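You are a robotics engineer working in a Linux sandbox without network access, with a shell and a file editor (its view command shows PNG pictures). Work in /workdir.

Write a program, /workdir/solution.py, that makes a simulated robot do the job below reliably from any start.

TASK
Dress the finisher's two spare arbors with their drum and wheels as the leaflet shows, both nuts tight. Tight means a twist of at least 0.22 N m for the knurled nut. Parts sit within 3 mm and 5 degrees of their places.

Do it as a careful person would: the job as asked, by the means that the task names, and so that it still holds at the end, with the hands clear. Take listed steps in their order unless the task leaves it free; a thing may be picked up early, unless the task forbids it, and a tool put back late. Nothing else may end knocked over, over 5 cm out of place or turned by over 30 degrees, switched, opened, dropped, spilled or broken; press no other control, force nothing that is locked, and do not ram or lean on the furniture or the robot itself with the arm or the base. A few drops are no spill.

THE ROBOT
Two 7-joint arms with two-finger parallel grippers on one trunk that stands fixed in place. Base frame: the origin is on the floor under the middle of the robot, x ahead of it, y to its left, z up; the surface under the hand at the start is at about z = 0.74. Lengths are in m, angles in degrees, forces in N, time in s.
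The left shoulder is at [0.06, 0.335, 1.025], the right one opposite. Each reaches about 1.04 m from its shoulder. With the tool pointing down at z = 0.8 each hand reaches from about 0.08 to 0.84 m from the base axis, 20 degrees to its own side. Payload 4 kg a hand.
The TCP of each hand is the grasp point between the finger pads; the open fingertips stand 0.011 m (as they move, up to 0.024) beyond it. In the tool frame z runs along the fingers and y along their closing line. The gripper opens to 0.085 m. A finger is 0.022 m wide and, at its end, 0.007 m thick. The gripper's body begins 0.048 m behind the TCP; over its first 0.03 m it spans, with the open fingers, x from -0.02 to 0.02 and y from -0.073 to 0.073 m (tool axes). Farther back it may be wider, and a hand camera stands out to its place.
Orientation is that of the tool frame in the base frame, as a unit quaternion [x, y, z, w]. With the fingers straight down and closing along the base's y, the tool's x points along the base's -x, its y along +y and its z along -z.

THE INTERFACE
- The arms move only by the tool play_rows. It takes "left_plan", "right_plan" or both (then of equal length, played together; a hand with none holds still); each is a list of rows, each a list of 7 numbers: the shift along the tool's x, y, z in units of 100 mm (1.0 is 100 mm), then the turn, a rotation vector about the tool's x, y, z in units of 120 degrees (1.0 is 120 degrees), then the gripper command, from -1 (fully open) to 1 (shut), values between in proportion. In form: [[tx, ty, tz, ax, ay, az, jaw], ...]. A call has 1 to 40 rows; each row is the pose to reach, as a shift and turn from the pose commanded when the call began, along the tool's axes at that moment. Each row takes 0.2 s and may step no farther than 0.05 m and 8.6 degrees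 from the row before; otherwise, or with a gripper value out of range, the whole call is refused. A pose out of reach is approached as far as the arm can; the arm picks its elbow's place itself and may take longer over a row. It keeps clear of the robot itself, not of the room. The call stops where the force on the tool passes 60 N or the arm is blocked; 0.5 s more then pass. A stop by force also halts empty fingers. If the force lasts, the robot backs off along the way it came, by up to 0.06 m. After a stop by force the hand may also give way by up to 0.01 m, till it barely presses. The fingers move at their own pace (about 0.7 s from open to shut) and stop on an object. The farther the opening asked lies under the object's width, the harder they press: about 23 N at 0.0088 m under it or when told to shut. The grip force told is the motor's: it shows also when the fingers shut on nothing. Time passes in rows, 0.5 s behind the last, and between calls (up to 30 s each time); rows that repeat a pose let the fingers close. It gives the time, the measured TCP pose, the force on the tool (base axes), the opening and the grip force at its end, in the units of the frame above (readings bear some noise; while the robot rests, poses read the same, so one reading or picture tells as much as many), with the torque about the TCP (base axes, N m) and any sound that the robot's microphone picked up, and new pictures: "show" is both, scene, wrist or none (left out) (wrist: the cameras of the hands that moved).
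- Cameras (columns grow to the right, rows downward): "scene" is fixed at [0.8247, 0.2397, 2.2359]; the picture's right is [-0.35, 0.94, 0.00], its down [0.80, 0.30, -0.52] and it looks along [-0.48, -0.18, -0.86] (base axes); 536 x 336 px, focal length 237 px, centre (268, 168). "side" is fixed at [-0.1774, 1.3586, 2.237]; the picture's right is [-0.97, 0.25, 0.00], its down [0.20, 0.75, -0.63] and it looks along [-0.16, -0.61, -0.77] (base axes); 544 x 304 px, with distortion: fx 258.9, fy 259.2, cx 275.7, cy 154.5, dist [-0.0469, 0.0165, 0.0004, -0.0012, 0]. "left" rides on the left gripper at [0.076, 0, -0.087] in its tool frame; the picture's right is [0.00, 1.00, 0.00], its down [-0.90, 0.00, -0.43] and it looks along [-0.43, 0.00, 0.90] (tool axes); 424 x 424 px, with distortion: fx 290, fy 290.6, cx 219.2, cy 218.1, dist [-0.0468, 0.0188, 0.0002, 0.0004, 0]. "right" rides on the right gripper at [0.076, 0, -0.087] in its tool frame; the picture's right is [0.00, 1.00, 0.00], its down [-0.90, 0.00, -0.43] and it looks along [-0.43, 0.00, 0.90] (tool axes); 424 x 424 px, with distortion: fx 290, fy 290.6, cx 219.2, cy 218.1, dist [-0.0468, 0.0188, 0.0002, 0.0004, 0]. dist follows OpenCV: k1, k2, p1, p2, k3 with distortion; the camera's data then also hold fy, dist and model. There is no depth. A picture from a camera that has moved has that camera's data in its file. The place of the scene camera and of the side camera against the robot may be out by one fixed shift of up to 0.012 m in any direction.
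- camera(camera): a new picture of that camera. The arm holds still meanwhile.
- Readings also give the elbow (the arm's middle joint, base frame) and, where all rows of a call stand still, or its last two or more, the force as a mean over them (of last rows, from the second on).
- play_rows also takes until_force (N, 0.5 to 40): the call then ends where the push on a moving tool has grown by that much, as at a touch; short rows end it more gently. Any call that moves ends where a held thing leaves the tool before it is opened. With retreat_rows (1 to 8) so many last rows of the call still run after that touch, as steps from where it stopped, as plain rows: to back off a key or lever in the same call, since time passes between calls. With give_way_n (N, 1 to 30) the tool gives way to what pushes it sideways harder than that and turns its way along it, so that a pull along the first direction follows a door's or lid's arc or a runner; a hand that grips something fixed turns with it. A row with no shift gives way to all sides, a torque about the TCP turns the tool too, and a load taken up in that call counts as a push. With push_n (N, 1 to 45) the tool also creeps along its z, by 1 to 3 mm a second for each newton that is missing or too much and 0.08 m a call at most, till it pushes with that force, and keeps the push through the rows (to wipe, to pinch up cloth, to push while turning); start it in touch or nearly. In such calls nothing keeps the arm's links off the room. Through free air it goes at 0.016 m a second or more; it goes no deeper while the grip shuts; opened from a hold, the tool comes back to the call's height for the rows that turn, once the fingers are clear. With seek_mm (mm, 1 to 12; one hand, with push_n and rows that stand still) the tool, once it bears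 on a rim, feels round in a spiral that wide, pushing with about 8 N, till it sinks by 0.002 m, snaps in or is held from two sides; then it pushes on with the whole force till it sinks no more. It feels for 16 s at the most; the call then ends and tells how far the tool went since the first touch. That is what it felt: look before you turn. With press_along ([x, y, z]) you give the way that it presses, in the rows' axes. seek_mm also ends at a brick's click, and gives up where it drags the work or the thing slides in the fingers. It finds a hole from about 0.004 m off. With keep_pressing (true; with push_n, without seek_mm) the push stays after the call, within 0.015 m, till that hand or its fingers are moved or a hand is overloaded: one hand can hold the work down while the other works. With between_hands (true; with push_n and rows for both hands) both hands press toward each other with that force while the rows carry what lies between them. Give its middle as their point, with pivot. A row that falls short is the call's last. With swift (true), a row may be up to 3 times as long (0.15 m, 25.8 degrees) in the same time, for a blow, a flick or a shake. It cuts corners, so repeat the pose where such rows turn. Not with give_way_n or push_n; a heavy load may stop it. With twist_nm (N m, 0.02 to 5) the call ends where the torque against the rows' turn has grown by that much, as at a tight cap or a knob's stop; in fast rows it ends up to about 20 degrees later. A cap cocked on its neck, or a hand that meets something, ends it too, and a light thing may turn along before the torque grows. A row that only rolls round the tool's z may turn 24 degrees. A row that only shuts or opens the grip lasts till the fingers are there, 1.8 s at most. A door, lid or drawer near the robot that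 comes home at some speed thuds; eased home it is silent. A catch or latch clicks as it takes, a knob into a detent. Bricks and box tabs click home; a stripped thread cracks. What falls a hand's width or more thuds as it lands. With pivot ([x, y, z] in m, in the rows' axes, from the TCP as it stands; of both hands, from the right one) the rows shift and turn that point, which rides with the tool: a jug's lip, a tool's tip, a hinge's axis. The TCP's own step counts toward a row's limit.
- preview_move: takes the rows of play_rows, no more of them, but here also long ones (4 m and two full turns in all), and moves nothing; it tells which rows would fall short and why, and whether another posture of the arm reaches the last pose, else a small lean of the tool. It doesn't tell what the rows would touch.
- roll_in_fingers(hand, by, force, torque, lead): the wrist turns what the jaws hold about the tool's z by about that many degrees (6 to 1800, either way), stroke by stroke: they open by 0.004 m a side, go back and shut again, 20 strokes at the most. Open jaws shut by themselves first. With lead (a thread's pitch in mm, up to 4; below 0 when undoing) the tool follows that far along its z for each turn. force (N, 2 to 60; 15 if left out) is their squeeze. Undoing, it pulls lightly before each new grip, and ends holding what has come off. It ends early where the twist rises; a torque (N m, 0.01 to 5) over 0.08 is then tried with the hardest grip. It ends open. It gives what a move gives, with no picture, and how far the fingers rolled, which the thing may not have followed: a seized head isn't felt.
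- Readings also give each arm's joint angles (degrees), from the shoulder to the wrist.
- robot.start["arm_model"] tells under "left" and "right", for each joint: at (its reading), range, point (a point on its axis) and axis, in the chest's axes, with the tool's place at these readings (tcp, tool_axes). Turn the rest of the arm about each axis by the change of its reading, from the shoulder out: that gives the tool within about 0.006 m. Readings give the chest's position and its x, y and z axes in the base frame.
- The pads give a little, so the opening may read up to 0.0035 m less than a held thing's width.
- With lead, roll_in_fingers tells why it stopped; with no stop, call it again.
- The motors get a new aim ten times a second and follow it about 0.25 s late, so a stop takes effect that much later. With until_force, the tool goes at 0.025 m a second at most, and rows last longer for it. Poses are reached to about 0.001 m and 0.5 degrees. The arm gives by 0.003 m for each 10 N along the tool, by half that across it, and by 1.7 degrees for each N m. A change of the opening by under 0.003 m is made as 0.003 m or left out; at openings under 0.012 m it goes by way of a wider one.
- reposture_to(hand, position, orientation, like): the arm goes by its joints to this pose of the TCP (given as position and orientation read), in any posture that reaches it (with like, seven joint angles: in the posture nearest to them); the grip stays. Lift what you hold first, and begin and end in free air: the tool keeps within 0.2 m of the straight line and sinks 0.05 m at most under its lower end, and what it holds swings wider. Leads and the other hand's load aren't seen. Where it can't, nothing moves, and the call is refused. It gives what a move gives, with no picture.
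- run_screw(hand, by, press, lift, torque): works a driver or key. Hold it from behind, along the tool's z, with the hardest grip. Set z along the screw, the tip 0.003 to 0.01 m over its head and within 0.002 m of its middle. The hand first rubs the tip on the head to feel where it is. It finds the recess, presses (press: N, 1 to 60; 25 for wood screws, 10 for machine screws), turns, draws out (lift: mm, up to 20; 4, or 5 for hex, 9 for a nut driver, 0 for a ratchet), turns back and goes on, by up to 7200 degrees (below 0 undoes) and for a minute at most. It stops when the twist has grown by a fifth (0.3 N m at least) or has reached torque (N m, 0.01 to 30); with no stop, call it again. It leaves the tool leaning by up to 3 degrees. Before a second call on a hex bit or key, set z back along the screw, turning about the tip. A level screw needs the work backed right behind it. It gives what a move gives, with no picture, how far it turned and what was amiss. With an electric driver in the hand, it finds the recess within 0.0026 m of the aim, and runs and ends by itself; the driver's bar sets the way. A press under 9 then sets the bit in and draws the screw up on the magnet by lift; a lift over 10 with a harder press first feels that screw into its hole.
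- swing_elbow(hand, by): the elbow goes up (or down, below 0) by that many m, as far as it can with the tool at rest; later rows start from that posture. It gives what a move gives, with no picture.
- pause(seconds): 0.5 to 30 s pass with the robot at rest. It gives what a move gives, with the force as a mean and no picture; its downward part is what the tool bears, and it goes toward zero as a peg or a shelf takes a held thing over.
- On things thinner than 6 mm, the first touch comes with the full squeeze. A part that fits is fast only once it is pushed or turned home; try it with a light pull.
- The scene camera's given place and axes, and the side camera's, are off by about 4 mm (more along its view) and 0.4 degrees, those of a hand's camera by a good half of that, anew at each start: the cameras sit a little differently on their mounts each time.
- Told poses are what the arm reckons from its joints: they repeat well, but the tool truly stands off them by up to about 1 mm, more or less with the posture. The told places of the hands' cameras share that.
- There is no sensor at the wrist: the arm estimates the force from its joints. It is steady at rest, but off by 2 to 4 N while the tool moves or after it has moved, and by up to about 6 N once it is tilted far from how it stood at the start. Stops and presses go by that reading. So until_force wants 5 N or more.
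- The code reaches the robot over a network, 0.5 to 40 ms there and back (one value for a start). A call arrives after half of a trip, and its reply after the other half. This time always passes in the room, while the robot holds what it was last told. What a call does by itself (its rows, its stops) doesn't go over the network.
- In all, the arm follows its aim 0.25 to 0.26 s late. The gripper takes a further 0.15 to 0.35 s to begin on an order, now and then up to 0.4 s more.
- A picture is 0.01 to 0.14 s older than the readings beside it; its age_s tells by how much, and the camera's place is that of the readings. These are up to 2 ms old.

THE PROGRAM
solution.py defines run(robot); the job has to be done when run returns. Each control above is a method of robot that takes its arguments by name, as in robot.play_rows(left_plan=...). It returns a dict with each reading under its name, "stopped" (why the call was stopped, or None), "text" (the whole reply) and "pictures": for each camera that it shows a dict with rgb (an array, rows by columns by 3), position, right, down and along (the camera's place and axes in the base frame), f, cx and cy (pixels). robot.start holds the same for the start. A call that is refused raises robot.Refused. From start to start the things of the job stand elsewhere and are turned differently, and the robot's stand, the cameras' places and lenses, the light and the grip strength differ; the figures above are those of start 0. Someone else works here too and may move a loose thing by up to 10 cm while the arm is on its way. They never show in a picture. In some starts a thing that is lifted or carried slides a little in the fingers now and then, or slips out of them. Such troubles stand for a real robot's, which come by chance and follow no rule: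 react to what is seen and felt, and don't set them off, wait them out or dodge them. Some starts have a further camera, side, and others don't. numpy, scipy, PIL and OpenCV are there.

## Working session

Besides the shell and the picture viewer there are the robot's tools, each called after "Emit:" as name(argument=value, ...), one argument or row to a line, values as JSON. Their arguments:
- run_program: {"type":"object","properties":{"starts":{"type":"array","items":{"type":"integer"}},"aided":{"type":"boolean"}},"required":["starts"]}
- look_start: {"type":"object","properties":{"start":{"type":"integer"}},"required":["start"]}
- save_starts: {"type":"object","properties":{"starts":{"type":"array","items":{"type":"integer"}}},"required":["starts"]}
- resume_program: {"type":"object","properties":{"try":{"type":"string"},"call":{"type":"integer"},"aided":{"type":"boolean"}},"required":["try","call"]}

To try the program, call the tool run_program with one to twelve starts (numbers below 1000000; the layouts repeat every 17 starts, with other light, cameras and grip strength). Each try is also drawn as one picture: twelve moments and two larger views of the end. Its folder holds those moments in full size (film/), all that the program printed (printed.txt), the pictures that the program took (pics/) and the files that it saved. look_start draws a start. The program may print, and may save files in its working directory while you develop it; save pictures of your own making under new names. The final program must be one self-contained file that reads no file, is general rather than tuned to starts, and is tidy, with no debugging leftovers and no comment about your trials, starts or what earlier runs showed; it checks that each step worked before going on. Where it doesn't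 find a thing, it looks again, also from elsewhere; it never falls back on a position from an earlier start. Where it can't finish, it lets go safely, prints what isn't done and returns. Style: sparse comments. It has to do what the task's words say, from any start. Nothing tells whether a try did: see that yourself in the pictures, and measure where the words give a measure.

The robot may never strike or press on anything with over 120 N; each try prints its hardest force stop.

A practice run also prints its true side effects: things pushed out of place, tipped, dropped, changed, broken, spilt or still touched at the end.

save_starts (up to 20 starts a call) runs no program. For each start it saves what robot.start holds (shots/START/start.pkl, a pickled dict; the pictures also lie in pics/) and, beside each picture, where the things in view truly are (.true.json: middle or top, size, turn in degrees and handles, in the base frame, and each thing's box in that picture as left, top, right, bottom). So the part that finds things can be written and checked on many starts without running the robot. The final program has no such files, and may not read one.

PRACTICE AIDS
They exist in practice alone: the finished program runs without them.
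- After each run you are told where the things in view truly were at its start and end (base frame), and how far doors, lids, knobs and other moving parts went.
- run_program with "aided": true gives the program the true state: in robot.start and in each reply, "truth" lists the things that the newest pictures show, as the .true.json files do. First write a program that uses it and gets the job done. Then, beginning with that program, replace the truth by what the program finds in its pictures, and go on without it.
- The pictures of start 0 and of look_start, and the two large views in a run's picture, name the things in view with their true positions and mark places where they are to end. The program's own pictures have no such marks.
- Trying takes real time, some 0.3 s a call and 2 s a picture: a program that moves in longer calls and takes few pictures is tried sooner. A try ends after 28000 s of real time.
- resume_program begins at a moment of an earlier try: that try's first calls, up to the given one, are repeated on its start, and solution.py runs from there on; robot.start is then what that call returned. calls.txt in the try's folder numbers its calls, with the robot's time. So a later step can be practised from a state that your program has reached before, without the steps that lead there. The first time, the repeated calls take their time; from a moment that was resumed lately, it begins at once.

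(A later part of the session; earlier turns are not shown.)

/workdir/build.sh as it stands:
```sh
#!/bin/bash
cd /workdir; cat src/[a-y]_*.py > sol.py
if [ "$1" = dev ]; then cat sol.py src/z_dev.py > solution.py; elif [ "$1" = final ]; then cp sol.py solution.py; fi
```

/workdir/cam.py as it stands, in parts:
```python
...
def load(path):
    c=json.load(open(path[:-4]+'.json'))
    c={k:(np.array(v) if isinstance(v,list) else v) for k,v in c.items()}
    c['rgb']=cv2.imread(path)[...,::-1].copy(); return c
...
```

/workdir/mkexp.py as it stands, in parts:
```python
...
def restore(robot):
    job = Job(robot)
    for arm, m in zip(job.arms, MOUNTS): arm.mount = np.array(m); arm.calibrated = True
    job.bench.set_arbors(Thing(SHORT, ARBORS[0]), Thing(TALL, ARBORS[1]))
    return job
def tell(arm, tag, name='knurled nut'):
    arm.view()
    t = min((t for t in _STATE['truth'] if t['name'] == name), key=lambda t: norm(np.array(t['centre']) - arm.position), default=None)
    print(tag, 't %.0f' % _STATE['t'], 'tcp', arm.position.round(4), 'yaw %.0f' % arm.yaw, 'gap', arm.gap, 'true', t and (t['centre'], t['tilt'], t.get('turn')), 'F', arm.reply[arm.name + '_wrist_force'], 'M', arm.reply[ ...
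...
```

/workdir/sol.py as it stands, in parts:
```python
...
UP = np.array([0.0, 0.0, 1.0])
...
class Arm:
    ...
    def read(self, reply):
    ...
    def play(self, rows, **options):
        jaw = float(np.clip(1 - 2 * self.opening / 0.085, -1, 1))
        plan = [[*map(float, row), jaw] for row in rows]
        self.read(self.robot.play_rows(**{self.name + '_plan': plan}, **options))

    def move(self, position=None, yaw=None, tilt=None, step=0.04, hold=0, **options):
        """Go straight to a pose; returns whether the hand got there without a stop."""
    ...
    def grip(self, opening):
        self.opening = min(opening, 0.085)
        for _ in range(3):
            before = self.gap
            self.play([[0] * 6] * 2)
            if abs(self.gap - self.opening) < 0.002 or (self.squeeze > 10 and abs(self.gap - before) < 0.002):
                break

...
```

```bash
cd /workdir && cat src/e_job.py
```

```text
# ---------------------------------------------------------------- the job

@dataclass
class Grasp:
    arm: Arm
    position: np.ndarray
    yaw: float
    tilt: float
    opening: float
    room: float

    @property
    def hover(self):
        return self.position - attitude(self.yaw, self.tilt)[:, 2] * 0.075


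class Job:
    OVERVIEWS = ({'left': ((0.66, 0.24), (0.42, 0.24)),
                  'right': ((0.42, -0.34), (0.66, -0.34), (0.66, -0.05), (0.42, -0.05))},
                 {'left': ((0.36, 0.12), (0.54, 0.38), (0.72, 0.14)),
                  'right': ((0.34, -0.2), (0.54, -0.34), (0.72, -0.2), (0.54, -0.1))})

    def __init__(self, robot):
        self.arms = [Arm(robot, 'left'), Arm(robot, 'right')]
        self.helper, self.worker = self.arms
        self.bench = Bench()
        self.todo = list(STEPS)
        self.failed = []

    def use(self, arm):
        for other in self.arms:
            if other is not arm:
                other.park()
        return arm

    def overview(self, stations):
        views = []
        for arm in self.arms:
            self.use(arm).opening = 0.085
            arm.rise()
            for x, y in stations[arm.name]:
                arm.move((x, y, 1.04), 180 * arm.side, -25, hold=2)
                views.append(arm.view())
                views[-1].arm = arm
        return views

    def find_arbors(self):
        bench = self.bench
        for stations in self.OVERVIEWS:
            bench.views += self.overview(stations)
            if bench.find_arbors():
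                break
        else:
            raise Failure('the plate with the arbors is not in sight')
        if bench.plate[0][1] > 0.05:
            self.worker, self.helper = self.arms
        for yaws in ((130, 40, -50, -130), (110, 70, -20, -110), (90, 0, -90)):
            self.use(self.worker)
            found = calibrate(self.worker, [bench.arbors[SHORT], bench.arbors[TALL]], yaws)
            if found:
                return bench.set_arbors(*found)
        raise Failure('the arbors could not be measured')

    def find_parts(self):
        bench = self.bench
        for view in bench.views:
            view.remount(view.arm.mount)
        bench.map_surfaces()
        missing = bench.find_parts([step[0] for step in self.todo])
        bench.map_clutter()
        return missing

    def plan(self, part, arms, tilts, extra=()):
        """The grasp that keeps the hand farthest from all else."""
        points = self.bench.obstacles(part, extra)
        points = points[norm(points[:, :2] - part.xy) < 0.04 + 3 * (points[:, 2] - TABLE).clip(0.02, 0.07)]
        shape, lean = part.shape, np.radians(part.lean)
        rise = (shape.grip_height - shape.height / 2) * np.cos(lean)
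        middle = part.middle + part.axes[:, 2] * max(rise, 0) * (1, 1, 0)
        tips = max(middle[2] + rise - 0.01 * np.sin(lean), TABLE + 0.002)
        heading = np.degrees(np.arctan2(part.axes[1, 2], part.axes[0, 2]))
        lifts = (0, 0.003) if shape is FLANGE and abs(part.base[2] - PUCK_TOP) + lean > 0.003 else (0,)
        best, best_merit = None, -np.inf
        for arm, tilt, turn, lift in product(arms, tilts, range(-140, 141, 10), lifts):
            yaw = arm.easy_yaw(part.xy) + turn
            askew = np.sin(lean) * abs(np.sin(np.radians(yaw - heading)))
            top_first = -np.sin(lean) * np.cos(np.radians(yaw - heading)) * (shape is NUT)
            axes = attitude(yaw, tilt)
            position = (*middle[:2], tips + lift + 0.011 * abs(axes[2, 0])) - axes[:, 2] * fingertip(shape.grip_width)
            if askew > 0.2 or not all(arm.reaches(position - axes[:, 2] * back, yaw, tilt) for back in (0, 0.075)):
                continue
            for play in (0.016, 0.009):
                room = clearance(points, position, axes, shape.grip_width + play) - 0.1 * sum(
                    g.arm is arm and g.tilt == tilt and abs(g.yaw - yaw) < 25 for g in self.failed)
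                merit = (min(room, 0.012, play * 0.7) - 1e-5 * abs(turn) - 1.2e-4 * abs(tilt - tilts[0])
                         - 0.02 * askew - 0.5 * lift + 0.004 * top_first)
                if merit > best_merit:
                    best, best_merit = Grasp(arm, position, yaw, tilt, shape.grip_width + play, room), merit
                if room > 0.007:
                    break
        return best

    def best_grasp(self, part):
        """A plain grasp by the working hand where there is room for one, else any."""
        tilt = 20 if part.lean > 45 else 0
        plain = self.plan(part, [self.worker], [tilt])
        if plain and plain.room > 0.003:
            return plain
        other = self.plan(part, self.arms, [tilt - less for less in (0, 12, 24, -12, 34)])
        if not other:
            raise Failure(f'the {part.shape.name} is out of reach')
        return plain if plain and plain.room > other.room - 0.002 else other

    def hunt(self, part):
        """Look for a part round its last known place, from two sides."""
        bench, (x, y) = self.bench, part.xy
        poses = [np.array([np.clip(x - 0.06, 0.3, 0.78), np.clip(y, -0.38, 0.4) + side, TRAVEL_HEIGHT + 0.01])
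                 for side in (-0.06, 0.06)]
        able = [arm for arm in (self.worker, self.helper)
                if all(arm.reaches(pose, 180 * arm.side, -25) for pose in poses)]
        arm = self.use(able[0] if able else self.arms[int(y < 0)])
        arm.rise()
        arm.opening = 0.085
        views = []
        for pose in poses:
            arm.move(pose, 180 * arm.side, -25, hold=2)
            views.append(arm.view())
        known = [thing for thing in bench.things(part) if not thing.doubtful]
        found = bench.search_astray(views, part.shape, known, (part.xy, 0.19))
        note('hunt', part.shape.name, found and (found.base, round(found.lean), round(found.score, 2)))
        if found:
            found = found.facing(part.axes[:, 2] if found.lean > 45 else UP)
            part.base, part.axes, part.doubtful = found.base, found.axes, False
        return bool(found)

    def track(self, arm, part):
        """Bring the part's place up to date from above it; returns whether it is in view."""
        bench, view = self.bench, arm.view()
        others = bench.cylinders(part)
        guesses = candidates(view, [part.moved(-part.middle * (1, 1, 0))], part.xy, 0.02, 3)
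        found = [refine([view], guess, others) for guess in guesses if norm(guess.xy - part.xy) < 0.012]
        if max((thing.score for thing in found), default=0) < 0.5 - 0.1 * (part.lean > 4):
            found = bench.search([view], part.shape, TABLE, bench.things(part))
        best = max(found, key=lambda thing: thing.score, default=None)
        note('track', best and (round(best.score, 2), (best.base - part.base) * 1000))
        if best:
            part.base, part.axes = best.base, best.axes
        return bool(best)

    def pick(self, part, grasp):
        """Take the part up; returns False where something turned out otherwise than planned."""
        arm, shape = self.use(grasp.arm), part.shape
        planned = part.middle
        arm.rise()
        arm.opening = grasp.opening
        if not (arm.travel(grasp.hover, grasp.yaw, grasp.tilt)
                and arm.move(grasp.hover, grasp.yaw, grasp.tilt, step=0.025, hold=2)):
            self.failed.append(grasp)
            return False
        part.doubtful = not self.track(arm, part)
        shift = part.middle - planned
        if part.doubtful or norm(shift) > 0.009:
            return False
        part.doubtful = True
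        arm.settle(grasp.hover + shift, grasp.yaw, grasp.tilt)
        if arm.feel(grasp.position + shift) > 0.002:
            note('bump', arm.position - grasp.position - shift)
            self.failed.append(grasp)
            return False
        seen = refine([arm.view()], part, self.bench.cylinders(part), windows=(10, 6, 3, 2))
        note('pregrasp', round(seen.score, 2), (seen.base - part.base) * 1000)
        if seen.score < 0.3 or norm(seen.base - part.base) > 0.005:
            return False
        arm.grip(shape.grip_width - 0.012)
        if not arm.holds(shape):
            note('empty', arm.gap, arm.squeeze)
            arm.grip(grasp.opening)
            return False
        closing = arm.axes[:, 1]
        arm.take(seen.moved(-closing * ((seen.middle - arm.position) @ closing)))
        self.bench.loose.remove(part)
        self.failed = []
        if self.bench.on_plate(part.xy) and arm.feel(arm.position + 0.015 * UP, 15) > 0.006:
            note('stuck')
            self.release(arm)
            return False
        arm.rise()
        return self.carries(arm)

    def carries(self, arm):
        """Whether the load is still in the fingers; a lost one is expected under the hand."""
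        if arm.load and not (arm.holds(arm.load.shape) and 'left the tool' not in arm.stopped):
            arm.grip(arm.opening)
            if not arm.holds(arm.load.shape):
                note('LOST', arm.load.shape.name, arm.position)
                self.release(arm)
        return arm.load is not None

    def carry(self, arm, move, *pose, **options):
        """Make a move with the load; returns whether it is still held."""
        for _ in range(2):
            arrived = move(*pose, **options)
            if not self.carries(arm):
                return False
            if arrived:
                break
        return True

    def release(self, arm):
        """Open the fingers; returns the load, which is a loose part again, to be looked for under the hand."""
        if not arm.load:
            return None
        held, arm.load = arm.held(), None
        part = Thing(held.shape, held.base, unit(held.axes.T).T).moved((TABLE + held.depth - held.middle[2]) * UP)
        part.doubtful = True
        self.bench.loose.append(part)
        arm.grip(held.shape.grip_width + 0.014)
        return part

    def put_down(self, arm, on_rim=False):
        """Stand the load on a free spot that both hands reach, or tip it onto its rim there."""
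        spot = np.array([*self.bench.free_spot(arm.load, (arm, self.worker)), TABLE])
        points = self.bench.obstacles()[::2]

        def pose(yaw):
            tilt = FLATTEST_TILT if on_rim else np.clip(arm.upright_tilt(), FLATTEST_TILT, 25)
            return arm.pose_for(spot, yaw, tilt)

        def merit(turn):
            position, yaw, tilt = pose(arm.easy_yaw(spot) + turn)
            able = all(arm.reaches(position + up * UP, yaw, tilt) for up in (0, 0.1, 0.19))
            return able + min(clearance(points, position, attitude(yaw, tilt), 0.07), 0.04) - 1e-5 * abs(turn)

        position, yaw, tilt = pose(arm.easy_yaw(spot) + max(range(-130, 131, 10), key=merit))
        note('put down', spot, round(yaw - arm.easy_yaw(spot)), round(tilt), round(merit(yaw - arm.easy_yaw(spot)), 3))
        if not (self.carry(arm, arm.travel, position, yaw, tilt)
                and self.carry(arm, arm.move, position + 0.06 * UP, yaw, tilt, hold=1)):
            return None
        arm.inspect_load()
        position, yaw, tilt = pose(yaw)
        if self.carry(arm, arm.move, position + 0.025 * UP, yaw, tilt):
            arm.feel(position - 0.001 * UP, 6)
        if not self.carries(arm):
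            return None
        part = self.release(arm)
        if part.lean < 8:
            part.base, part.axes, part.doubtful = spot, np.eye(3), False
        arm.rise()
        return part

    def shift(self, part, grasp):
        """Move a part to where the working hand can take it plainly."""
        arm = self.use(grasp.arm)
        if not arm.calibrated:
            near = [t for t in self.bench.loose if not t.doubtful and t.lean < 4
                    and arm.reaches(np.array([*t.xy, 0.92]), arm.easy_yaw(t.xy))]
            for thing in sorted(near, key=lambda t: norm(t.xy - part.xy))[:2]:
                if calibrate(arm, [thing], (-120, 0, 120), self.bench.cylinders(thing), 0.92):
                    break
            arm.calibrated = True
        if self.pick(part, grasp):
            self.put_down(arm)

    def clear_the_way(self, coming):
        """Move aside the parts that the coming one would shut in."""
        for _ in range(5):
            for part in self.bench.loose:
                if part.shape is coming.shape or norm(part.xy - coming.xy) > 0.14:
                    continue
                if part.doubtful and not self.hunt(part):
                    continue
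                now, later = (self.plan(part, [self.worker], [0], extra) for extra in ((), [coming]))
                if now and later.room < min(0.003, now.room - 0.001):
                    note('shut in', part.shape.name, now.room, later.room)
                    self.shift(part, self.best_grasp(part))
                    break
            else:
                return

    def choose(self, shape):
        """The part of this shape to take next: one that went astray, else the nearest to the arbors."""
        bench = self.bench
        for stations in (*self.OVERVIEWS, None):
            for part in sorted((t for t in bench.loose if t.shape is shape), key=lambda t: (
                    not t.doubtful, min(norm(t.xy - a.xy) for a in bench.arbors.values()))):
                if not part.doubtful or self.hunt(part):
                    return part
                bench.loose.remove(part)
            if stations:
                views = self.overview(stations)
                found = (bench.search(views, shape, TABLE, bench.things())[:1]
                         or [bench.search_astray(views, shape, bench.things())])
                bench.loose += [Thing(shape, t.base, t.axes, doubtful=True) for t in found if t]
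        raise Failure(f'no {shape.name} in sight')

    def slide_on(self, arbor, level):
        """Lower the load over the arbor to this level, or as far as the palm allows, and let it go."""
        arm, shape = self.worker, self.worker.load.shape
        tip = TABLE + arbor.shape.height
        yaw = 180 * arm.side

        def pose(z):
            return arm.pose_for(np.array([*arbor.xy, z]), yaw)

        if not self.carry(arm, arm.travel, *pose(tip)):
            return
        for _ in range(3):
            if not self.carry(arm, arm.settle, *pose(tip + 0.018), step=0.025):
                return
            score = arm.inspect_load()
            note('load', round(score, 2), arm.load.middle * 1000, round(arm.upright_tilt(), 1))
            if score < 0.3 or abs(arm.upright_tilt()) > 12:
                break
            if not self.carry(arm, arm.settle, *pose(tip + 0.006)):
                return
            goal = pose(level - 0.001)[0]
            goal[2] = max(goal[2], tip + 0.003 + 0.02 * abs(arm.axes[2, 0]) - PALM)
            left = arm.feel(goal)
            note('down', round(left, 4), arm.held().base)
            if left > 0.0035 and self.carries(arm):
                arm.play([[0] * 6] * 3, push_n=8, seek_mm=3)
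                left = arm.position[2] - goal[2]
                note('seek', round(left, 4), arm.held().base)
            if not self.carries(arm) or left < 0.0035:
                self.release(arm)
                return
            arm.move((*arm.position[:2], pose(tip + 0.018)[0][2]), step=0.015)
        self.put_down(arm)

    def find_on(self, part, arbor, seat):
        """Look for the part on the arbor, at its seat or above it; returns whether it is there."""
        arm, tip = self.use(self.worker), TABLE + arbor.shape.height
        others = [c for thing in self.bench.arbors.values() for c in thing.cylinders()]
        above, easy = (*arbor.xy, max(tip + 0.055, arm.position[2] + 0.02)), arm.easy_yaw(arbor.xy)
        arm.move((*arm.position[:2], above[2]), step=0.025)
        views = []
        for turn in (-1, 1) if arm.yaw < easy else (1, -1):
            arm.move(above, easy + 75 * turn, 0, hold=2)
            views.append(arm.view())
        fits = [refine(views, Thing(part.shape, (*arbor.xy, z)), others, (0.001, 0.001, 0.003, 0.05, 0.05),
                       windows=(6, 4, 3, 2)) for z in np.arange(seat, tip + 0.002, 0.005)]
        best = max(fits, key=lambda thing: thing.score)
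        note('on', part.shape.name, round(best.score, 2), (best.base - (*arbor.xy, seat)) * 1000, round(best.lean, 1))
        part.doubtful = best.score < 0.42 or best.base[2] < seat - 0.004
        if not part.doubtful:
            part.base, part.axes = best.base, best.axes
        return not part.doubtful

    @staticmethod
    def seated(part, seat):
        return part.middle[2] - part.shape.height / 2 < seat + 0.0025 and part.lean < 4.5

    def screw_down(self, arbor, height, seat):
        """Run the nut down in long strokes and tighten it; returns whether the twist was reached."""
        arm = self.worker
        easy = arm.easy_yaw(arbor.xy)
        lead = PITCH * STROKE / 360

        def take_hold(yaw):
            arm.grip(NUT.grip_width + 0.014)
            arm.spin(arm.yaw - yaw)
            z = max(height, seat) + NUT.grip_height + fingertip(NUT.grip_width)
            arm.move((*arbor.xy, z), yaw, 0, step=0.015, hold=1)
            arm.grip(NUT.grip_width - 0.012)
            return arm.holds(NUT)

        while height > seat + lead + 0.002 and take_hold(easy + STROKE / 2):
            z = arm.position[2]
            arm.spin(STROKE, push_n=5)
            height -= lead
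            note('stroke', round(height, 4), round((arm.position[2] - z) * 1000, 1), arm.gap, arm.squeeze, arm.reply[arm.name + '_moment'][2])
        tight = take_hold(easy)
        if tight:
            arm.read(arm.robot.roll_in_fingers(hand=arm.name, by=900, force=25, torque=TORQUE, lead=PITCH * 1000))
            note('roll', arm.reply.get('fingers rolled'), arm.reply[arm.name + '_moment'][2], arm.gap)
            height = seat
            tight = any(word in arm.stopped for word in ('torque', 'too hard')) and take_hold(easy + 30)
        if tight:
            # A new grip may ease the nut, so end on a turn that goes on till the pads ride over the knurl.
            for _ in range(7):
                arm.spin(9, step=5)
                note('last', arm.gap, arm.squeeze, arm.reply[arm.name + '_moment'][2])
        arm.grip(NUT.grip_width + 0.014)
        return tight

    def tighten(self, nut, arbor, seat):
        """Returns whether the nut is down and tight; one that does not bite is taken off and turned over."""
        for _ in range(3):
            if nut.lean > 10 or nut.base[2] > seat + 0.014:
                return False
            tight = self.screw_down(arbor, nut.base[2], seat)
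            if not self.find_on(nut, arbor, seat):
                return False
            if self.seated(nut, seat):
                if tight:
                    return True
                break
        note('turn over')
        grasp = self.plan(nut, [self.worker], [20])
        laid = grasp and self.pick(nut, grasp) and self.put_down(self.worker, on_rim=True)
        if laid:
            laid.base, laid.axes = laid.base + laid.axes[:, 2] * NUT.height, laid.axes * (1, -1, -1)
        return False

    def dress(self, shape, arbor, seat):
        bench = self.bench
        for _ in range(24):
            part = self.choose(shape)
            grasp = self.best_grasp(part)
            note('fetch', shape.name, part.base, round(part.lean), grasp.arm.name, round(grasp.yaw), grasp.tilt, round(grasp.room, 4))
            if grasp.arm is not self.worker or grasp.tilt or part.lean > 8:
                self.shift(part, grasp)
            elif self.pick(part, grasp):
                self.slide_on(arbor, seat + 0.0095 * (shape is NUT))
            for part in [t for t in bench.loose if t.shape is shape and t.doubtful and norm(t.xy - arbor.xy) < 0.03]:
                if self.find_on(part, arbor, seat) and (
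                        self.tighten(part, arbor, seat) if shape is NUT else self.seated(part, seat)):
                    bench.loose.remove(part)
                    bench.fitted.append(Thing(shape, (*arbor.xy, seat)))
                    return
        raise Failure(f'the {shape.name} does not go on the {arbor.shape.name}')

    def work(self):
        for arm in self.arms:
            arm.unfold()
        self.find_arbors()
        if self.find_parts():
            self.bench.views += self.overview(self.OVERVIEWS[1])
            self.find_parts()
        while self.todo:
            shape, arbor, seat = self.todo[0]
            self.clear_the_way(Thing(shape, (*self.bench.arbors[arbor].xy, seat)))
            self.dress(shape, self.bench.arbors[arbor], seat)
            self.todo.pop(0)

    def finish(self):
        for arm in self.arms:
            if arm.load:
                self.put_down(arm)
            arm.park()


def run(robot):
    job = Job(robot)
    try:
        job.work()
    except (Failure, robot.Refused) as reason:
        print('Stopped:', reason)
    job.finish()
    for shape, arbor, _ in job.todo:
        print(f'Not done: {shape.name} on the {arbor.name}')
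    if not job.todo:
        print('Both arbors are dressed and both nuts are tight.')
```

```bash
cd /workdir && cat src/z_dev.py && cat mkexp.py && cat an.py
```

```text
# ---- development wrapper
import pickle, traceback, time
np.set_printoptions(precision=4, suppress=True, linewidth=200)
_LOG = []; _REC = []; _TRACE = []; _STATE = {'t': 0, 'n': 0, 'truth': [], 'job': None}
def _fmt(x):
    if isinstance(x, tuple): return ' '.join(_fmt(y) for y in x)
    if isinstance(x, np.ndarray): return '[' + ' '.join(('%.1f' if abs(x).max() > 1.3 or abs(x[-1]) < 0.3 and abs(x).max() > 0.09 else '%.4f') % y for y in x) + ']'
    if isinstance(x, (float, np.floating)): return '%.4g' % x
    return str(x)
def note(*a):
    _LOG.append('%5.0f #%d ' % (_STATE['t'], _STATE['n']) + ' '.join(_fmt(x) for x in a).replace('\n', ' | '))
    job = _STATE['job']
    if a[0] in ('load', 'down', 'seek', 'started') and job.worker.load and _STATE['truth']:
        h = job.worker.held()
        t = min(_STATE['truth'], key=lambda t: norm(np.array(t['centre']) - h.middle))
        if a[0] == 'load': _LOG[-1] += ' err %.1f %.1f %.1f tilt %s' % (*((h.middle - t['centre']) * 1000), t['tilt'])
    if a[0] in ('on', 'hunt') and _STATE['truth']:
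        import inspect
        L = inspect.stack()[1].frame.f_locals; h = L.get('best') or L.get('found') or L['part']
        T = [t for t in _STATE['truth'] if t['name'].endswith(h.shape.name)]
        if T:
            t = min(T, key=lambda t: norm(np.array(t['centre']) - h.middle))
            _LOG[-1] += ' err %.1f %.1f %.1f tilt %s' % (*((h.middle - t['centre']) * 1000), t['tilt'])
class _Robot:
    def __init__(s, r): s._r = r; s.start = r.start; s.Refused = r.Refused
    def __getattr__(s, name):
        f = getattr(s._r, name)
        def call(**kw):
            _STATE['n'] += 1
            try: o = f(**kw)
            except s.Refused as e:
                note('REFUSED', name, e); raise
            _STATE['t'] = o.get('t', _STATE['t'])
            if 'right_elbow' in o: _TRACE.append((_STATE['n'], name, {k: o[k] for k in o if k.split('_')[0] in ('left', 'right')}))
            if o.get('pictures'): _STATE['truth'] = o.get('truth', [])
            odd = {k[:40]: str(v)[:90] for k, v in o.items() if v and ('reach' in k or k == 'heard')}
            if name != 'swing_elbow' and (odd or (o.get('stopped') and 'until_force' not in kw)): note('!', name[:4], str(o.get('stopped')).split('hand): ')[-1][:60], odd or '')
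            return o
        return call
_view = Arm.view
def _keep(arm):
    v = _view(arm)
    import inspect
    _REC.append(dict(n=_STATE['n'], who=inspect.stack()[1].function, hand=arm.name, position=arm.position, axes=arm.axes, gap=arm.gap,
                     mount=arm.mount, truth=_STATE['truth'], eye=v.told_eye, load=arm.load and (arm.load.shape.name, arm.load.base, arm.load.axes)))
    return v
Arm.view = _keep
_init = Job.__init__
def _init2(s, r): _init(s, r); _STATE['job'] = s
Job.__init__ = _init2
_run = run
def run(robot):
    try: _run(_Robot(robot))
    except Exception: note(traceback.format_exc()); print(traceback.format_exc()[-600:])
    job = _STATE['job']
    open('log.txt', 'w').write('\n'.join(_LOG) + '\n')
    pickle.dump(dict(rec=_REC, trace=_TRACE, arbors=[a.base for a in job.bench.arbors.values()], mounts=[a.mount for a in job.arms]), open('rec.pkl', 'wb'))
    print('t %.0f calls %d cpu %.0f' % (_STATE['t'], _STATE['n'], time.process_time()))
"""mkexp.py RUN BODY: solution.py = sol.py + state of RUN + experiment body"""
import sys, pickle, glob, os
os.system('./build.sh')
R=pickle.load(open(glob.glob(f'/workdir/runs/{sys.argv[1]}*')[0]+'/rec.pkl','rb'))
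src=open('sol.py').read()+'\nMOUNTS=%s\nARBORS=%s\n'%([m.tolist() for m in R['mounts']],[a.tolist() for a in R['arbors']])
src+='''
def restore(robot):
    job = Job(robot)
    for arm, m in zip(job.arms, MOUNTS): arm.mount = np.array(m); arm.calibrated = True
    job.bench.set_arbors(Thing(SHORT, ARBORS[0]), Thing(TALL, ARBORS[1]))
    return job
def tell(arm, tag, name='knurled nut'):
    arm.view()
    t = min((t for t in _STATE['truth'] if t['name'] == name), key=lambda t: norm(np.array(t['centre']) - arm.position), default=None)
    print(tag, 't %.0f' % _STATE['t'], 'tcp', arm.position.round(4), 'yaw %.0f' % arm.yaw, 'gap', arm.gap, 'true', t and (t['centre'], t['tilt'], t.get('turn')), 'F', arm.reply[arm.name + '_wrist_force'], 'M', arm.reply[arm.name + '_moment'][2], str(arm.stopped)[:70])
'''+open(sys.argv[2]).read()+open('src/z_dev.py').read()
open('solution.py','w').write(src)
import sys,glob,re
for f in sorted(glob.glob(f'/workdir/runs/{sys.argv[1]}*/log.txt')):
    L=open(f).read().split('\n'); out=[]; c=dict(relay=0,seek=0); rolls=[]; peaks=[]; on=[]
    for l in L:
        w=l.split()
        if len(w)<3: continue
        k=w[2]; l=re.sub(r'; the comm[^{]*',' ',l).replace('knurled ','').replace('brass ','').replace('sanding ','').replace('rubber ','').replace(' wheel','')
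        l=' '.join(l.split()[1:])[:120]
        if k=='put': c['relay']+=1; bad=float(w[-1])<1.01
        elif k=='seek': c['seek']+=1; bad=abs(float(w[3]))>0.0035
        elif k=='roll': rolls.append(w[3]); peaks.append([]); bad=False
        elif k=='last': peaks[-1].append(float(w[-1])); bad=False
        elif k=='!': bad=not('rose to the torque' in l or 'it sank' in l or 'left the tool' in l)
        elif k=='load': bad=float(w[3])<0.5
        elif k=='on':
            m=re.search(r' (-?[\d.]+) \[(\S+) (\S+) (\S+)\] (\S+)',l); bad=float(m[1])<0.55 or (float(m[4])>1.5 and not('nut' in l and 9<float(m[4])<12)) or float(m[5])>3
        elif k=='fetch': bad=float(w[-1])<0.004 or w[-5]!='0'
        elif k=='track': bad=w[3]=='None'
        elif k=='pregrasp': bad=float(w[3])<0.45
        else: bad=k not in('stroke','down')
        if bad: out.append(l)
    print('==',f.split('/')[3],c,'roll',rolls,'peak',[max(p,default=None) for p in peaks])
    for l in out[:int(sys.argv[2]) if len(sys.argv)>2 else 25]: print('  ',l)
```

```bash
cd /workdir && ls runs | tail -30 && ls runs/019_start41 && sed -n 110,175p runs/019_start41/calls.txt | cut -c1-220
```

```text
010_start0
011_start17
011_start18
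011_start19
011_start20
011_start21
011_start22
011_start23
011_start24
011_start25
012_start17
013_start17
014_start17
015_start36
016_start37
016_start39
016_start40
017_start37
018_start35
018_start38
019_start41
019_start42
019_start43
019_start44
019_start45
019_start46
019_start47
019_start48
019_start49
019_start50
calls.txt
film
film.png
log.txt
pics
printed.txt
rec.pkl
solution.py
110 199.9 s play_rows
111 200.0 s camera
112 202.1 s play_rows
113 203.6 s play_rows
114 206.0 s play_rows
115 207.3 s play_rows
116 208.4 s play_rows
117 209.4 s play_rows
118 209.4 s camera
119 210.7 s play_rows
120 211.6 s play_rows
121 215.8 s play_rows
122 217.1 s play_rows
123 218.4 s play_rows
124 220.6 s play_rows
125 220.6 s camera
126 225.6 s play_rows
127 225.6 s camera
128 227.0 s play_rows
129 229.3 s play_rows
130 231.2 s play_rows
131 231.2 s camera
132 232.2 s play_rows
133 233.1 s play_rows
134 237.1 s play_rows
135 237.1 s camera
136 239.3 s play_rows
137 240.2 s play_rows
138 242.1 s play_rows
139 244.0 s play_rows
140 245.2 s play_rows
141 246.1 s play_rows
142 246.1 s camera
143 247.4 s play_rows
144 248.3 s play_rows
145 250.7 s play_rows
146 263.7 s play_rows
147 265.1 s play_rows
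148 266.0 s play_rows
149 266.9 s play_rows
150 267.0 s camera
151 268.4 s play_rows
152 270.9 s play_rows
153 288.1 s play_rows
154 289.4 s play_rows
155 290.4 s play_rows
156 291.3 s play_rows
157 291.3 s camera
158 292.6 s play_rows
159 293.5 s play_rows
160 295.9 s play_rows
161 303.2 s play_rows
162 304.5 s play_rows
163 306.6 s play_rows
164 308.3 s play_rows
165 309.9 s play_rows
166 309.9 s camera
167 310.9 s play_rows
168 313.1 s play_rows
169 314.5 s play_rows
170 316.6 s play_rows
171 317.9 s play_rows
172 319.8 s play_rows
173 319.8 s camera
174 320.8 s play_rows
175 321.7 s play_rows
```

```bash
cd /workdir && sed -n 1,60p runs/019_start41/log.txt | cut -c1-200; cat runs/019_start41/printed.txt | tail; grep -h -B3 -A3 seek runs/01[5-9]*/log.txt | grep -v "^--" | grep -v stroke | cut -c1-160 | head -0
```

```text
   99 #55 fetch flange [0.6545 -0.1812 0.7560] 0 right -115 0 0.0112
  121 #58 track 0.82 [0.4 0.7 0.0]
  127 #62 pregrasp 0.65 [-0.6 -0.5 0.0]
  136 #69 load 0.83 [-1.3 -0.1 12.9] 0.6 err 0.4 0.3 0.3 tilt 0
  141 #72 down 0.001 [0.5551 -0.0336 0.7982]
  151 #78 on flange 0.87 [0.1068 0.4778 -1.2465] 0.5 err 0.2 0.4 -1.2 tilt 0
  151 #78 fetch flange [0.6708 -0.0922 0.7560] 0 right -108 0 0.0141
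  158 #83 track 0.79 [0.1 0.1 0.0]
  163 #87 pregrasp 0.65 [-0.7 -0.0 0.0]
  172 #94 load 0.83 [-0.8 0.1 13.0] 0.3 err 0.2 0.2 1.1 tilt 0
  178 #97 down 0.0006 [0.5545 -0.1661 0.8269]
  188 #103 on flange 0.9 [-0.1 0.2 -0.2] 0.4 err -0.1 0.2 -0.2 tilt 0
  188 #103 fetch rubber drum [0.4741 -0.1534 0.7400] 0 right -156 0 0.0161
  194 #107 track 0.87 [0.4 0.3 0.0]
  200 #111 pregrasp 0.79 [-0.9 0.0 0.0]
  209 #118 load 0.78 [0.6 -0.2 19.5] 0 err 0.5 -0.4 2.1 tilt 0
  216 #121 down 0.002 [0.5554 -0.0339 0.7849]
  226 #127 on rubber drum 0.84 [-0.4327 0.1059 -0.8786] 0.1 err 0.6 -0.0 -0.6 tilt 0
  226 #127 fetch sanding sleeve [0.4098 0.0910 0.7400] 0 right -129 0 0.0917
  231 #131 track 0.75 [-2.0 0.7 0.0]
  237 #135 pregrasp 0.59 [0.3 -0.7 0.0]
  246 #142 load 0.72 [0.4 -0.0 19.9] 0 err -0.3 0.2 -0.0 tilt 0
  251 #145 down 0.0493 [0.5551 -0.0336 0.8323]
  264 #146 ! play it sank and bears again, or is held from two sides; the comm {'heard': 'crack'}
  264 #146 seek 0.0429 [0.5568 -0.0367 0.8259]
  267 #150 load 0.73 [0.6 0.1 10.2] -3.7 err 0.8 -0.4 1.6 tilt 3
  271 #152 down 0.043 [0.5554 -0.0342 0.8260]
  288 #153 seek 0.0383 [0.5563 -0.0338 0.8213]
  291 #157 load 0.71 [1.7 0.0 -1.4] -5.1 err 0.6 0.2 0.4 tilt 1
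  296 #160 down 0.0403 [0.5554 -0.0340 0.8328]
  303 #161 seek 0.0374 [0.5495 -0.0305 0.8299]
  304 #162 put down [0.4200 -0.0300 0.7400] 0 -5 1.04
  317 #170 fetch sanding sleeve [0.4200 -0.0300 0.7400] 0 right -140 0 0.0569
  320 #173 track 0.58 [0.4 0.5 0.0]
  326 #177 pregrasp 0.56 [-0.7 -0.4 0.0]
  334 #184 load 0.75 [-0.9 0.3 20.7] -0.2 err 0.6 -0.4 -0.3 tilt 0
  339 #187 down 0.0497 [0.5553 -0.0344 0.8327]
  356 #188 seek 0.0455 [0.5584 -0.0351 0.8286]
  359 #192 load 0.73 [-4.8 0.2 15.0] 0.3 err 1.1 -0.9 2.1 tilt 1
  363 #195 down 0.051 [0.5555 -0.0347 0.8340]
  381 #196 seek 0.0508 [0.5531 -0.0348 0.8338]
  384 #200 load 0.74 [-4.6 -0.2 15.3] 1.2 err 0.4 -0.6 1.7 tilt 2
  388 #203 down 0.0508 [0.5557 -0.0342 0.8338]
  397 #204 ! play it sank and bears again, or is held from two sides; the comm 
  397 #204 seek 0.0509 [0.5545 -0.0350 0.8339]
  399 #205 put down [0.4200 -0.0300 0.7400] 0 1 1.04
  410 #213 fetch sanding sleeve [0.4200 -0.0300 0.7400] 0 right -140 0 0.0569
  413 #216 track 0.58 [0.7 -1.8 0.0]
  419 #220 pregrasp 0.56 [0.0255 -0.0228 0.0000]
  428 #227 load 0.74 [0.2 0.0 18.0] -0.8 err 0.5 0.1 1.4 tilt 0
  432 #230 down 0.051 [0.5562 -0.0342 0.8340]
  449 #231 seek 0.0488 [0.5493 -0.0327 0.8318]
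  452 #235 load 0.73 [1.1 0.1 17.0] 4.8 err 0.8 -0.2 0.5 tilt 6
  457 #238 down 0.0417 [0.5550 -0.0344 0.8247]
  468 #239 ! play it sank and bears again, or is held from two sides; the comm 
  468 #239 seek 0.0407 [0.5550 -0.0348 0.8237]
  471 #243 load 0.68 [-1.1 0.4 6.8] 7.2 err 1.3 -0.3 1.3 tilt 3
  475 #246 down 0.0484 [0.5561 -0.0345 0.8336]
  492 #247 seek 0.0484 [0.5561 -0.0356 0.8336]
  494 #248 put down [0.4200 -0.0300 0.7400] 0 7 1.04
Stopped: the sanding sleeve does not go on the sanding arbor
Not done: sanding sleeve on the sanding arbor
Not done: brush wheel on the polishing arbor
Not done: brass spacer on the polishing arbor
Not done: felt wheel on the polishing arbor
Not done: flange on the sanding arbor
Not done: flange on the polishing arbor
Not done: knurled nut on the sanding arbor
Not done: knurled nut on the polishing arbor
t 1232 calls 639 cpu 129
```

```bash
cd /workdir && cat > t10.py <<'EOF'
import pickle,glob,re,numpy as np
for f in sorted(glob.glob('runs/01[5-9]*/log.txt')):
    d=f[:-8]
    R=pickle.load(open(d+'/rec.pkl','rb'))
    L=open(f).read().split('\n')
    tr={n:o for n,_,o in R.get('trace',[])}
    for name in ('rubber drum','sanding sleeve'):
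        i=[k for k,l in enumerate(L) if 'fetch '+name in l][-1]
        seg=L[i:i+9]
        ld=[l for l in seg if ' load ' in l]
        dn=[l for l in seg if ' down ' in l or ' seek ' in l]
        rr=[r for r in R['rec'] if r['load'] and r['load'][0]==name]
        gap=rr[-1]['gap'] if rr else None
        sq=[o['right_finger_force'] for n,o in tr.items() if rr and abs(n-rr[-1]['n'])<3 and 'right_finger_force' in o]
        print(d[5:], name[-6:], gap, sq[:1], [l.split('err')[-1] for l in ld[:1]], [' '.join(l.split()[2:4]) for l in dn[:2]])
EOF
python t10.py
```

```text
015_start36 r drum 0.0473 [] [' -0.0 0.3 -0.4 tilt 1'] ['down 0.0002']
015_start36 sleeve 0.0543 [] [' 1.0 0.1 1.5 tilt 0'] ['down 0.0019']
016_start37 r drum 0.0456 [] [' 1.3 -0.7 1.5 tilt 0'] ['down 0.0019']
016_start37 sleeve 0.0544 [] [' 0.3 -0.2 0.7 tilt 0'] ['down 0.0017']
016_start39 r drum 0.0455 [] [' -0.0 0.4 0.8 tilt 0'] ['down 0.0005']
016_start39 sleeve 0.0537 [] [' -0.2 -0.2 0.4 tilt 1'] ['down 0.0471', 'seek -0.0118']
016_start40 r drum 0.0452 [] [' 0.2 -0.0 0.4 tilt 0'] ['down 0.0011']
016_start40 sleeve 0.0536 [] [' -0.1 0.3 -0.5 tilt 0'] ['down 0.0474', 'seek 0']
017_start37 r drum 0.0468 [20.0] [' -0.2 -0.1 0.8 tilt 0'] ['down 0.0014']
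017_start37 sleeve 0.0548 [23.3] [' -0.1 0.2 0.5 tilt 0'] ['down 0.0012']
018_start35 r drum 0.046 [21.0] [' -0.4 -0.4 0.2 tilt 0'] ['down 0.0006']
018_start35 sleeve 0.0536 [21.0] [' 1.0 -0.4 1.8 tilt 0'] ['down 0.0029']
018_start38 r drum 0.0444 [30.1] [' -0.3 -0.4 0.7 tilt 0'] ['down 0.0006']
018_start38 sleeve 0.0528 [27.5] [' 0.6 -0.4 0.6 tilt 0'] ['down 0.0491', 'seek 0.0013']
019_start41 r drum 0.0439 [33.2] [' 0.5 -0.4 2.1 tilt 0'] ['down 0.002']
019_start41 sleeve 0.0515 [36.5] [] []
019_start42 r drum 0.0452 [29.3] [' -0.9 -0.0 0.0 tilt 0'] ['down 0.0008']
019_start42 sleeve 0.0545 [28.9] [' 0.5 -0.3 1.1 tilt 0'] ['down 0.0017']
019_start43 r drum 0.0454 [35.5] [' -0.8 -0.2 -0.1 tilt 0'] ['down 0.0009']
019_start43 sleeve 0.0536 [33.6] [' -0.1 0.1 -0.1 tilt 0'] ['down 0.0477', 'seek 0.0007']
019_start44 r drum 0.0436 [25.4] [' 1.3 -0.1 2.2 tilt 0'] ['down 0.0018']
019_start44 sleeve 0.0544 [38.5] [' 0.6 0.1 0.7 tilt 0'] ['down 0.0007']
019_start45 r drum 0.0467 [17.1] [' -0.8 -0.0 0.6 tilt 0'] ['down 0.0008']
019_start45 sleeve 0.0545 [21.6] [' 0.3 0.8 1.2 tilt 0'] ['down 0.0017']
019_start46 r drum 0.045 [33.1] [' 0.5 -0.3 0.2 tilt 0'] ['down 0.0002']
019_start46 sleeve 0.0539 [34.4] [' 1.3 -0.3 0.4 tilt 0'] ['down 0.0015']
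019_start47 r drum 0.0456 [18.4] [' -0.5 -0.6 0.7 tilt 0'] ['down 0.0006']
019_start47 sleeve 0.054 [24.6] [' 0.1 -0.5 1.0 tilt 0'] ['down 0.0021']
019_start48 r drum 0.0455 [24.0] [' -0.3 -0.0 0.8 tilt 0'] ['down 0.0008']
019_start48 sleeve 0.0548 [25.1] [' 0.1 -0.2 -0.2 tilt 0'] ['down 0.0005']
019_start49 r drum 0.0444 [24.2] [' -0.7 0.3 0.9 tilt 0'] ['down 0.0012']
019_start49 sleeve 0.0544 [25.5] [' -0.5 0.1 0.8 tilt 0'] ['down 0.001']
019_start50 r drum 0.0456 [24.3] [' -0.1 0.1 -0.3 tilt 0'] ['down 0.0006']
019_start50 sleeve 0.0544 [28.2] [' 0.7 -0.1 1.1 tilt 0'] ['down 0.0016']
```

```bash
cd /workdir && python - <<'EOF'
import pickle
R=pickle.load(open('runs/019_start41/rec.pkl','rb'))
for n,name,o in R['trace']:
    if 134<=n<=150: print(n,name,o['right_position'],o['right_finger_gap'],o['right_finger_force'],o['right_wrist_force'])
for r in R['rec']:
    if r['n'] in (135,142,150):
        print([t for t in r['truth'] if 'sleeve' in t['name'] or 'drum' in t['name']])
EOF
cat > exp2.py <<'EOF'
def run(robot):
    job = restore(robot)
    arm = job.worker
    for o in (0.057, 0.056, 0.055, 0.054, 0.053, 0.052):
        arm.opening = o
        for k in range(2):
            arm.play([[0] * 6] * 2)
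            print(o, k, arm.gap, arm.squeeze, arm.reply.get('heard'))
        z = arm.position.copy()
        arm.move(z + 0.004 * UP, hold=1)
        tell(arm, 'up', 'sanding sleeve')
        arm.move(z, hold=1)
        arm.grip(0.066)
EOF
python mkexp.py 019_start41 exp2.py
```

```text
134 play_rows [0.4071, 0.0909, 0.7838] 0.0725 0.0 [0.3, 0.2, 3.7]
136 play_rows [0.4074, 0.0909, 0.7848] 0.0513 36.2 [-0.2, -1.1, 4.6]
137 play_rows [0.4074, 0.091, 0.7848] 0.0513 36.7 [-0.2, -1.1, 4.9]
138 play_rows [0.4068, 0.0915, 0.9601] 0.0513 36.5 [-0.3, -1.0, 0.3]
139 play_rows [0.5556, -0.0336, 0.9592] 0.0513 35.5 [0.4, -0.4, 1.8]
140 play_rows [0.5544, -0.0337, 0.9224] 0.0513 35.9 [0.3, -0.5, 2.2]
141 play_rows [0.5544, -0.0339, 0.9219] 0.0513 36.3 [0.4, 0.5, 0.6]
143 play_rows [0.5548, -0.035, 0.9095] 0.0513 36.3 [0.2, -0.7, 2.2]
144 play_rows [0.5548, -0.0337, 0.9094] 0.0513 36.1 [-0.9, -0.9, 3.5]
145 play_rows [0.5549, -0.0338, 0.877] 0.0524 41.7 [0.2, 0.7, 3.0]
146 play_rows [0.5557, -0.0372, 0.8706] 0.0508 35.4 [-0.8, -0.4, 4.6]
147 play_rows [0.5556, -0.0376, 0.9216] 0.0508 35.4 [-0.5, -0.1, -0.6]
148 play_rows [0.5555, -0.0344, 0.9219] 0.0508 35.7 [-1.0, 1.5, 1.0]
149 play_rows [0.5542, -0.0343, 0.9218] 0.0508 35.4 [-1.2, 0.3, 2.0]
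[{'name': 'rubber drum', 'centre': [0.554, -0.034, 0.809], 'size': [0.05, 0.05, 0.05], 'yaw': -20.0, 'tilt': 0, 'foot_top_z': [0.784, 0.834]}, {'name': 'sanding sleeve', 'centre': [0.407, 0.091, 0.765], 'size': [0.056, 0.056, 0.05], 'yaw': 160.0, 'tilt': 0, 'foot_top_z': [0.74, 0.789]}]
[{'name': 'rubber drum', 'centre': [0.554, -0.034, 0.809], 'size': [0.05, 0.05, 0.05], 'yaw': -20.0, 'tilt': 0, 'foot_top_z': [0.784, 0.834]}, {'name': 'sanding sleeve', 'centre': [0.555, -0.034, 0.902], 'size': [0.056, 0.056, 0.05], 'yaw': 109.0, 'tilt': 0, 'foot_top_z': [0.877, 0.927]}]
[{'name': 'rubber drum', 'centre': [0.555, -0.034, 0.809], 'size': [0.05, 0.05, 0.05], 'yaw': -14.0, 'tilt': 0, 'foot_top_z': [0.784, 0.834]}, {'name': 'sanding sleeve', 'centre': [0.554, -0.034, 0.91], 'size': [0.056, 0.056, 0.05], 'yaw': 108.0, 'tilt': 3, 'foot_top_z': [0.884, 0.937]}]
```

Emit:
resume_program(
  try="019_start41",
  call=135,
  aided=true,
)

```text
start 41: the program ran to its end; ended at 271 s after 36 calls; force stops 0; side effects: none; picture: runs/020_start41/film.png
truly, at the start (base frame, m): steel flange middle [0.703, 0.085, 0.76], turned -100.0 degrees; rubber drum middle [0.474, -0.153, 0.765], turned 2.0 degrees; sanding sleeve middle [0.407, 0.091, 0.765], turned 160.0 degrees; steel flange middle [0.687, -0.004, 0.76], turned -100.0 degrees; steel flange middle [0.671, -0.092, 0.76], turned -100.0 degrees; brush wheel middle [0.504, -0.389, 0.757], turned -131.0 degrees; brass spacer middle [0.673, 0.159, 0.747], turned -79.0 degrees; felt wheel middle [0.731, -0.379, 0.756], turned 10.0 degrees; steel flange middle [0.655, -0.181, 0.76], turned -100.0 degrees; knurled nut middle [0.812, 0.188, 0.747], turned -67.0 degrees; knurled nut middle [0.572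, 0.094, 0.747], turned 116.0 degrees; heel block middle [0.56, 0.32, 0.763], turned -90.0 degrees; brass keeper middle [0.7, 0.31, 0.759], turned -90.0 degrees
truly, at the end (base frame, m): steel flange middle [0.703, 0.085, 0.76], turned -100.0 degrees; rubber drum middle [0.554, -0.034, 0.809], turned -20.0 degrees; sanding sleeve middle [0.407, 0.091, 0.765], turned 160.0 degrees; steel flange middle [0.687, -0.004, 0.76], turned -100.0 degrees; steel flange middle [0.555, -0.166, 0.78], turned -169.0 degrees; brush wheel middle [0.504, -0.389, 0.757], turned -131.0 degrees; brass spacer middle [0.673, 0.159, 0.747], turned -79.0 degrees; felt wheel middle [0.731, -0.379, 0.756], turned 10.0 degrees; steel flange middle [0.555, -0.034, 0.78], turned -167.0 degrees; knurled nut middle [0.812, 0.188, 0.747], turned -67.0 degrees; knurled nut middle [0.572, 0.094, 0.747], turned 116.0 degrees; heel block middle [0.56, 0.32, 0.763], turned -90.0 degrees; flange board middle [0.679, -0.048, 0.748], turned -100.0 degrees; brass keeper middle [0.7, 0.31, 0.759], turned -90.0 degrees; thumb nut middle [0.665, 0.36, 0.753], turned -90.0 degrees; thumb nut middle [0.73, 0.36, 0.753], turned -90.0 degrees
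0.057 0 0.0573 0.0 None
0.057 1 0.0573 0.0 None
up t 240 tcp [0.4079 0.0918 0.7883] yaw -130 gap 0.0573 true ([0.407, 0.091, 0.765], 0, None) F [-1.0, -0.4, 0.9] M -0.02 
0.056 0 0.0564 0.1 None
0.056 1 0.0564 0.1 None
up t 246 tcp [0.4075 0.0905 0.7877] yaw -130 gap 0.0564 true ([0.408, 0.091, 0.765], 0, None) F [-0.1, 0.6, 0.1] M 0.02 
0.055 0 0.0557 1.0 None
0.055 1 0.0557 1.5 None
up t 251 tcp [0.4074 0.0904 0.7877] yaw -130 gap 0.0557 true ([0.408, 0.091, 0.769], 0, None) F [0.0, -1.0, 0.8] M -0.06 
0.054 0 0.0529 32.5 None
0.054 1 0.0623 2.0 None
up t 257 tcp [0.4069 0.0901 0.7878] yaw -130 gap 0.0547 true ([0.408, 0.091, 0.765], 0, None) F [0.6, 0.5, 3.1] M 0.01 
0.053 0 0.0541 1.9 None
0.053 1 0.0541 2.3 None
up t 263 tcp [0.407  0.0901 0.7874] yaw -130 gap 0.0541 true ([0.408, 0.091, 0.769], 0, None) F [0.8, 0.9, 1.7] M -0.04 
0.052 0 0.0541 6.8 None
0.052 1 0.0541 6.6 None
up t 268 tcp [0.4071 0.0902 0.7873] yaw -130 gap 0.0541 true ([0.408, 0.091, 0.769], 0, None) F [-1.3, 1.6, 1.3] M -0.02 
t 271 calls 36 cpu 1
```

```bash
cd /workdir && cat > exp2.py <<'EOF'
def run(robot):
    job = restore(robot)
    arm = job.worker
    for o in (0.0545, 0.054, 0.0535, 0.053, 0.0525, 0.052, 0.0515, 0.051, 0.050, 0.049, 0.048, 0.054, 0.052, 0.054, 0.052):
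        arm.opening = o
        out = []
        for k in range(4):
            arm.play([[0] * 6] * 2)
            out.append((arm.gap, arm.squeeze, arm.reply.get('heard') or ''))
        print(o, *[' %.4f %.1f %s|' % x for x in out])
        arm.grip(0.068)
EOF
python mkexp.py 019_start41 exp2.py
```

```text
(no output)
```

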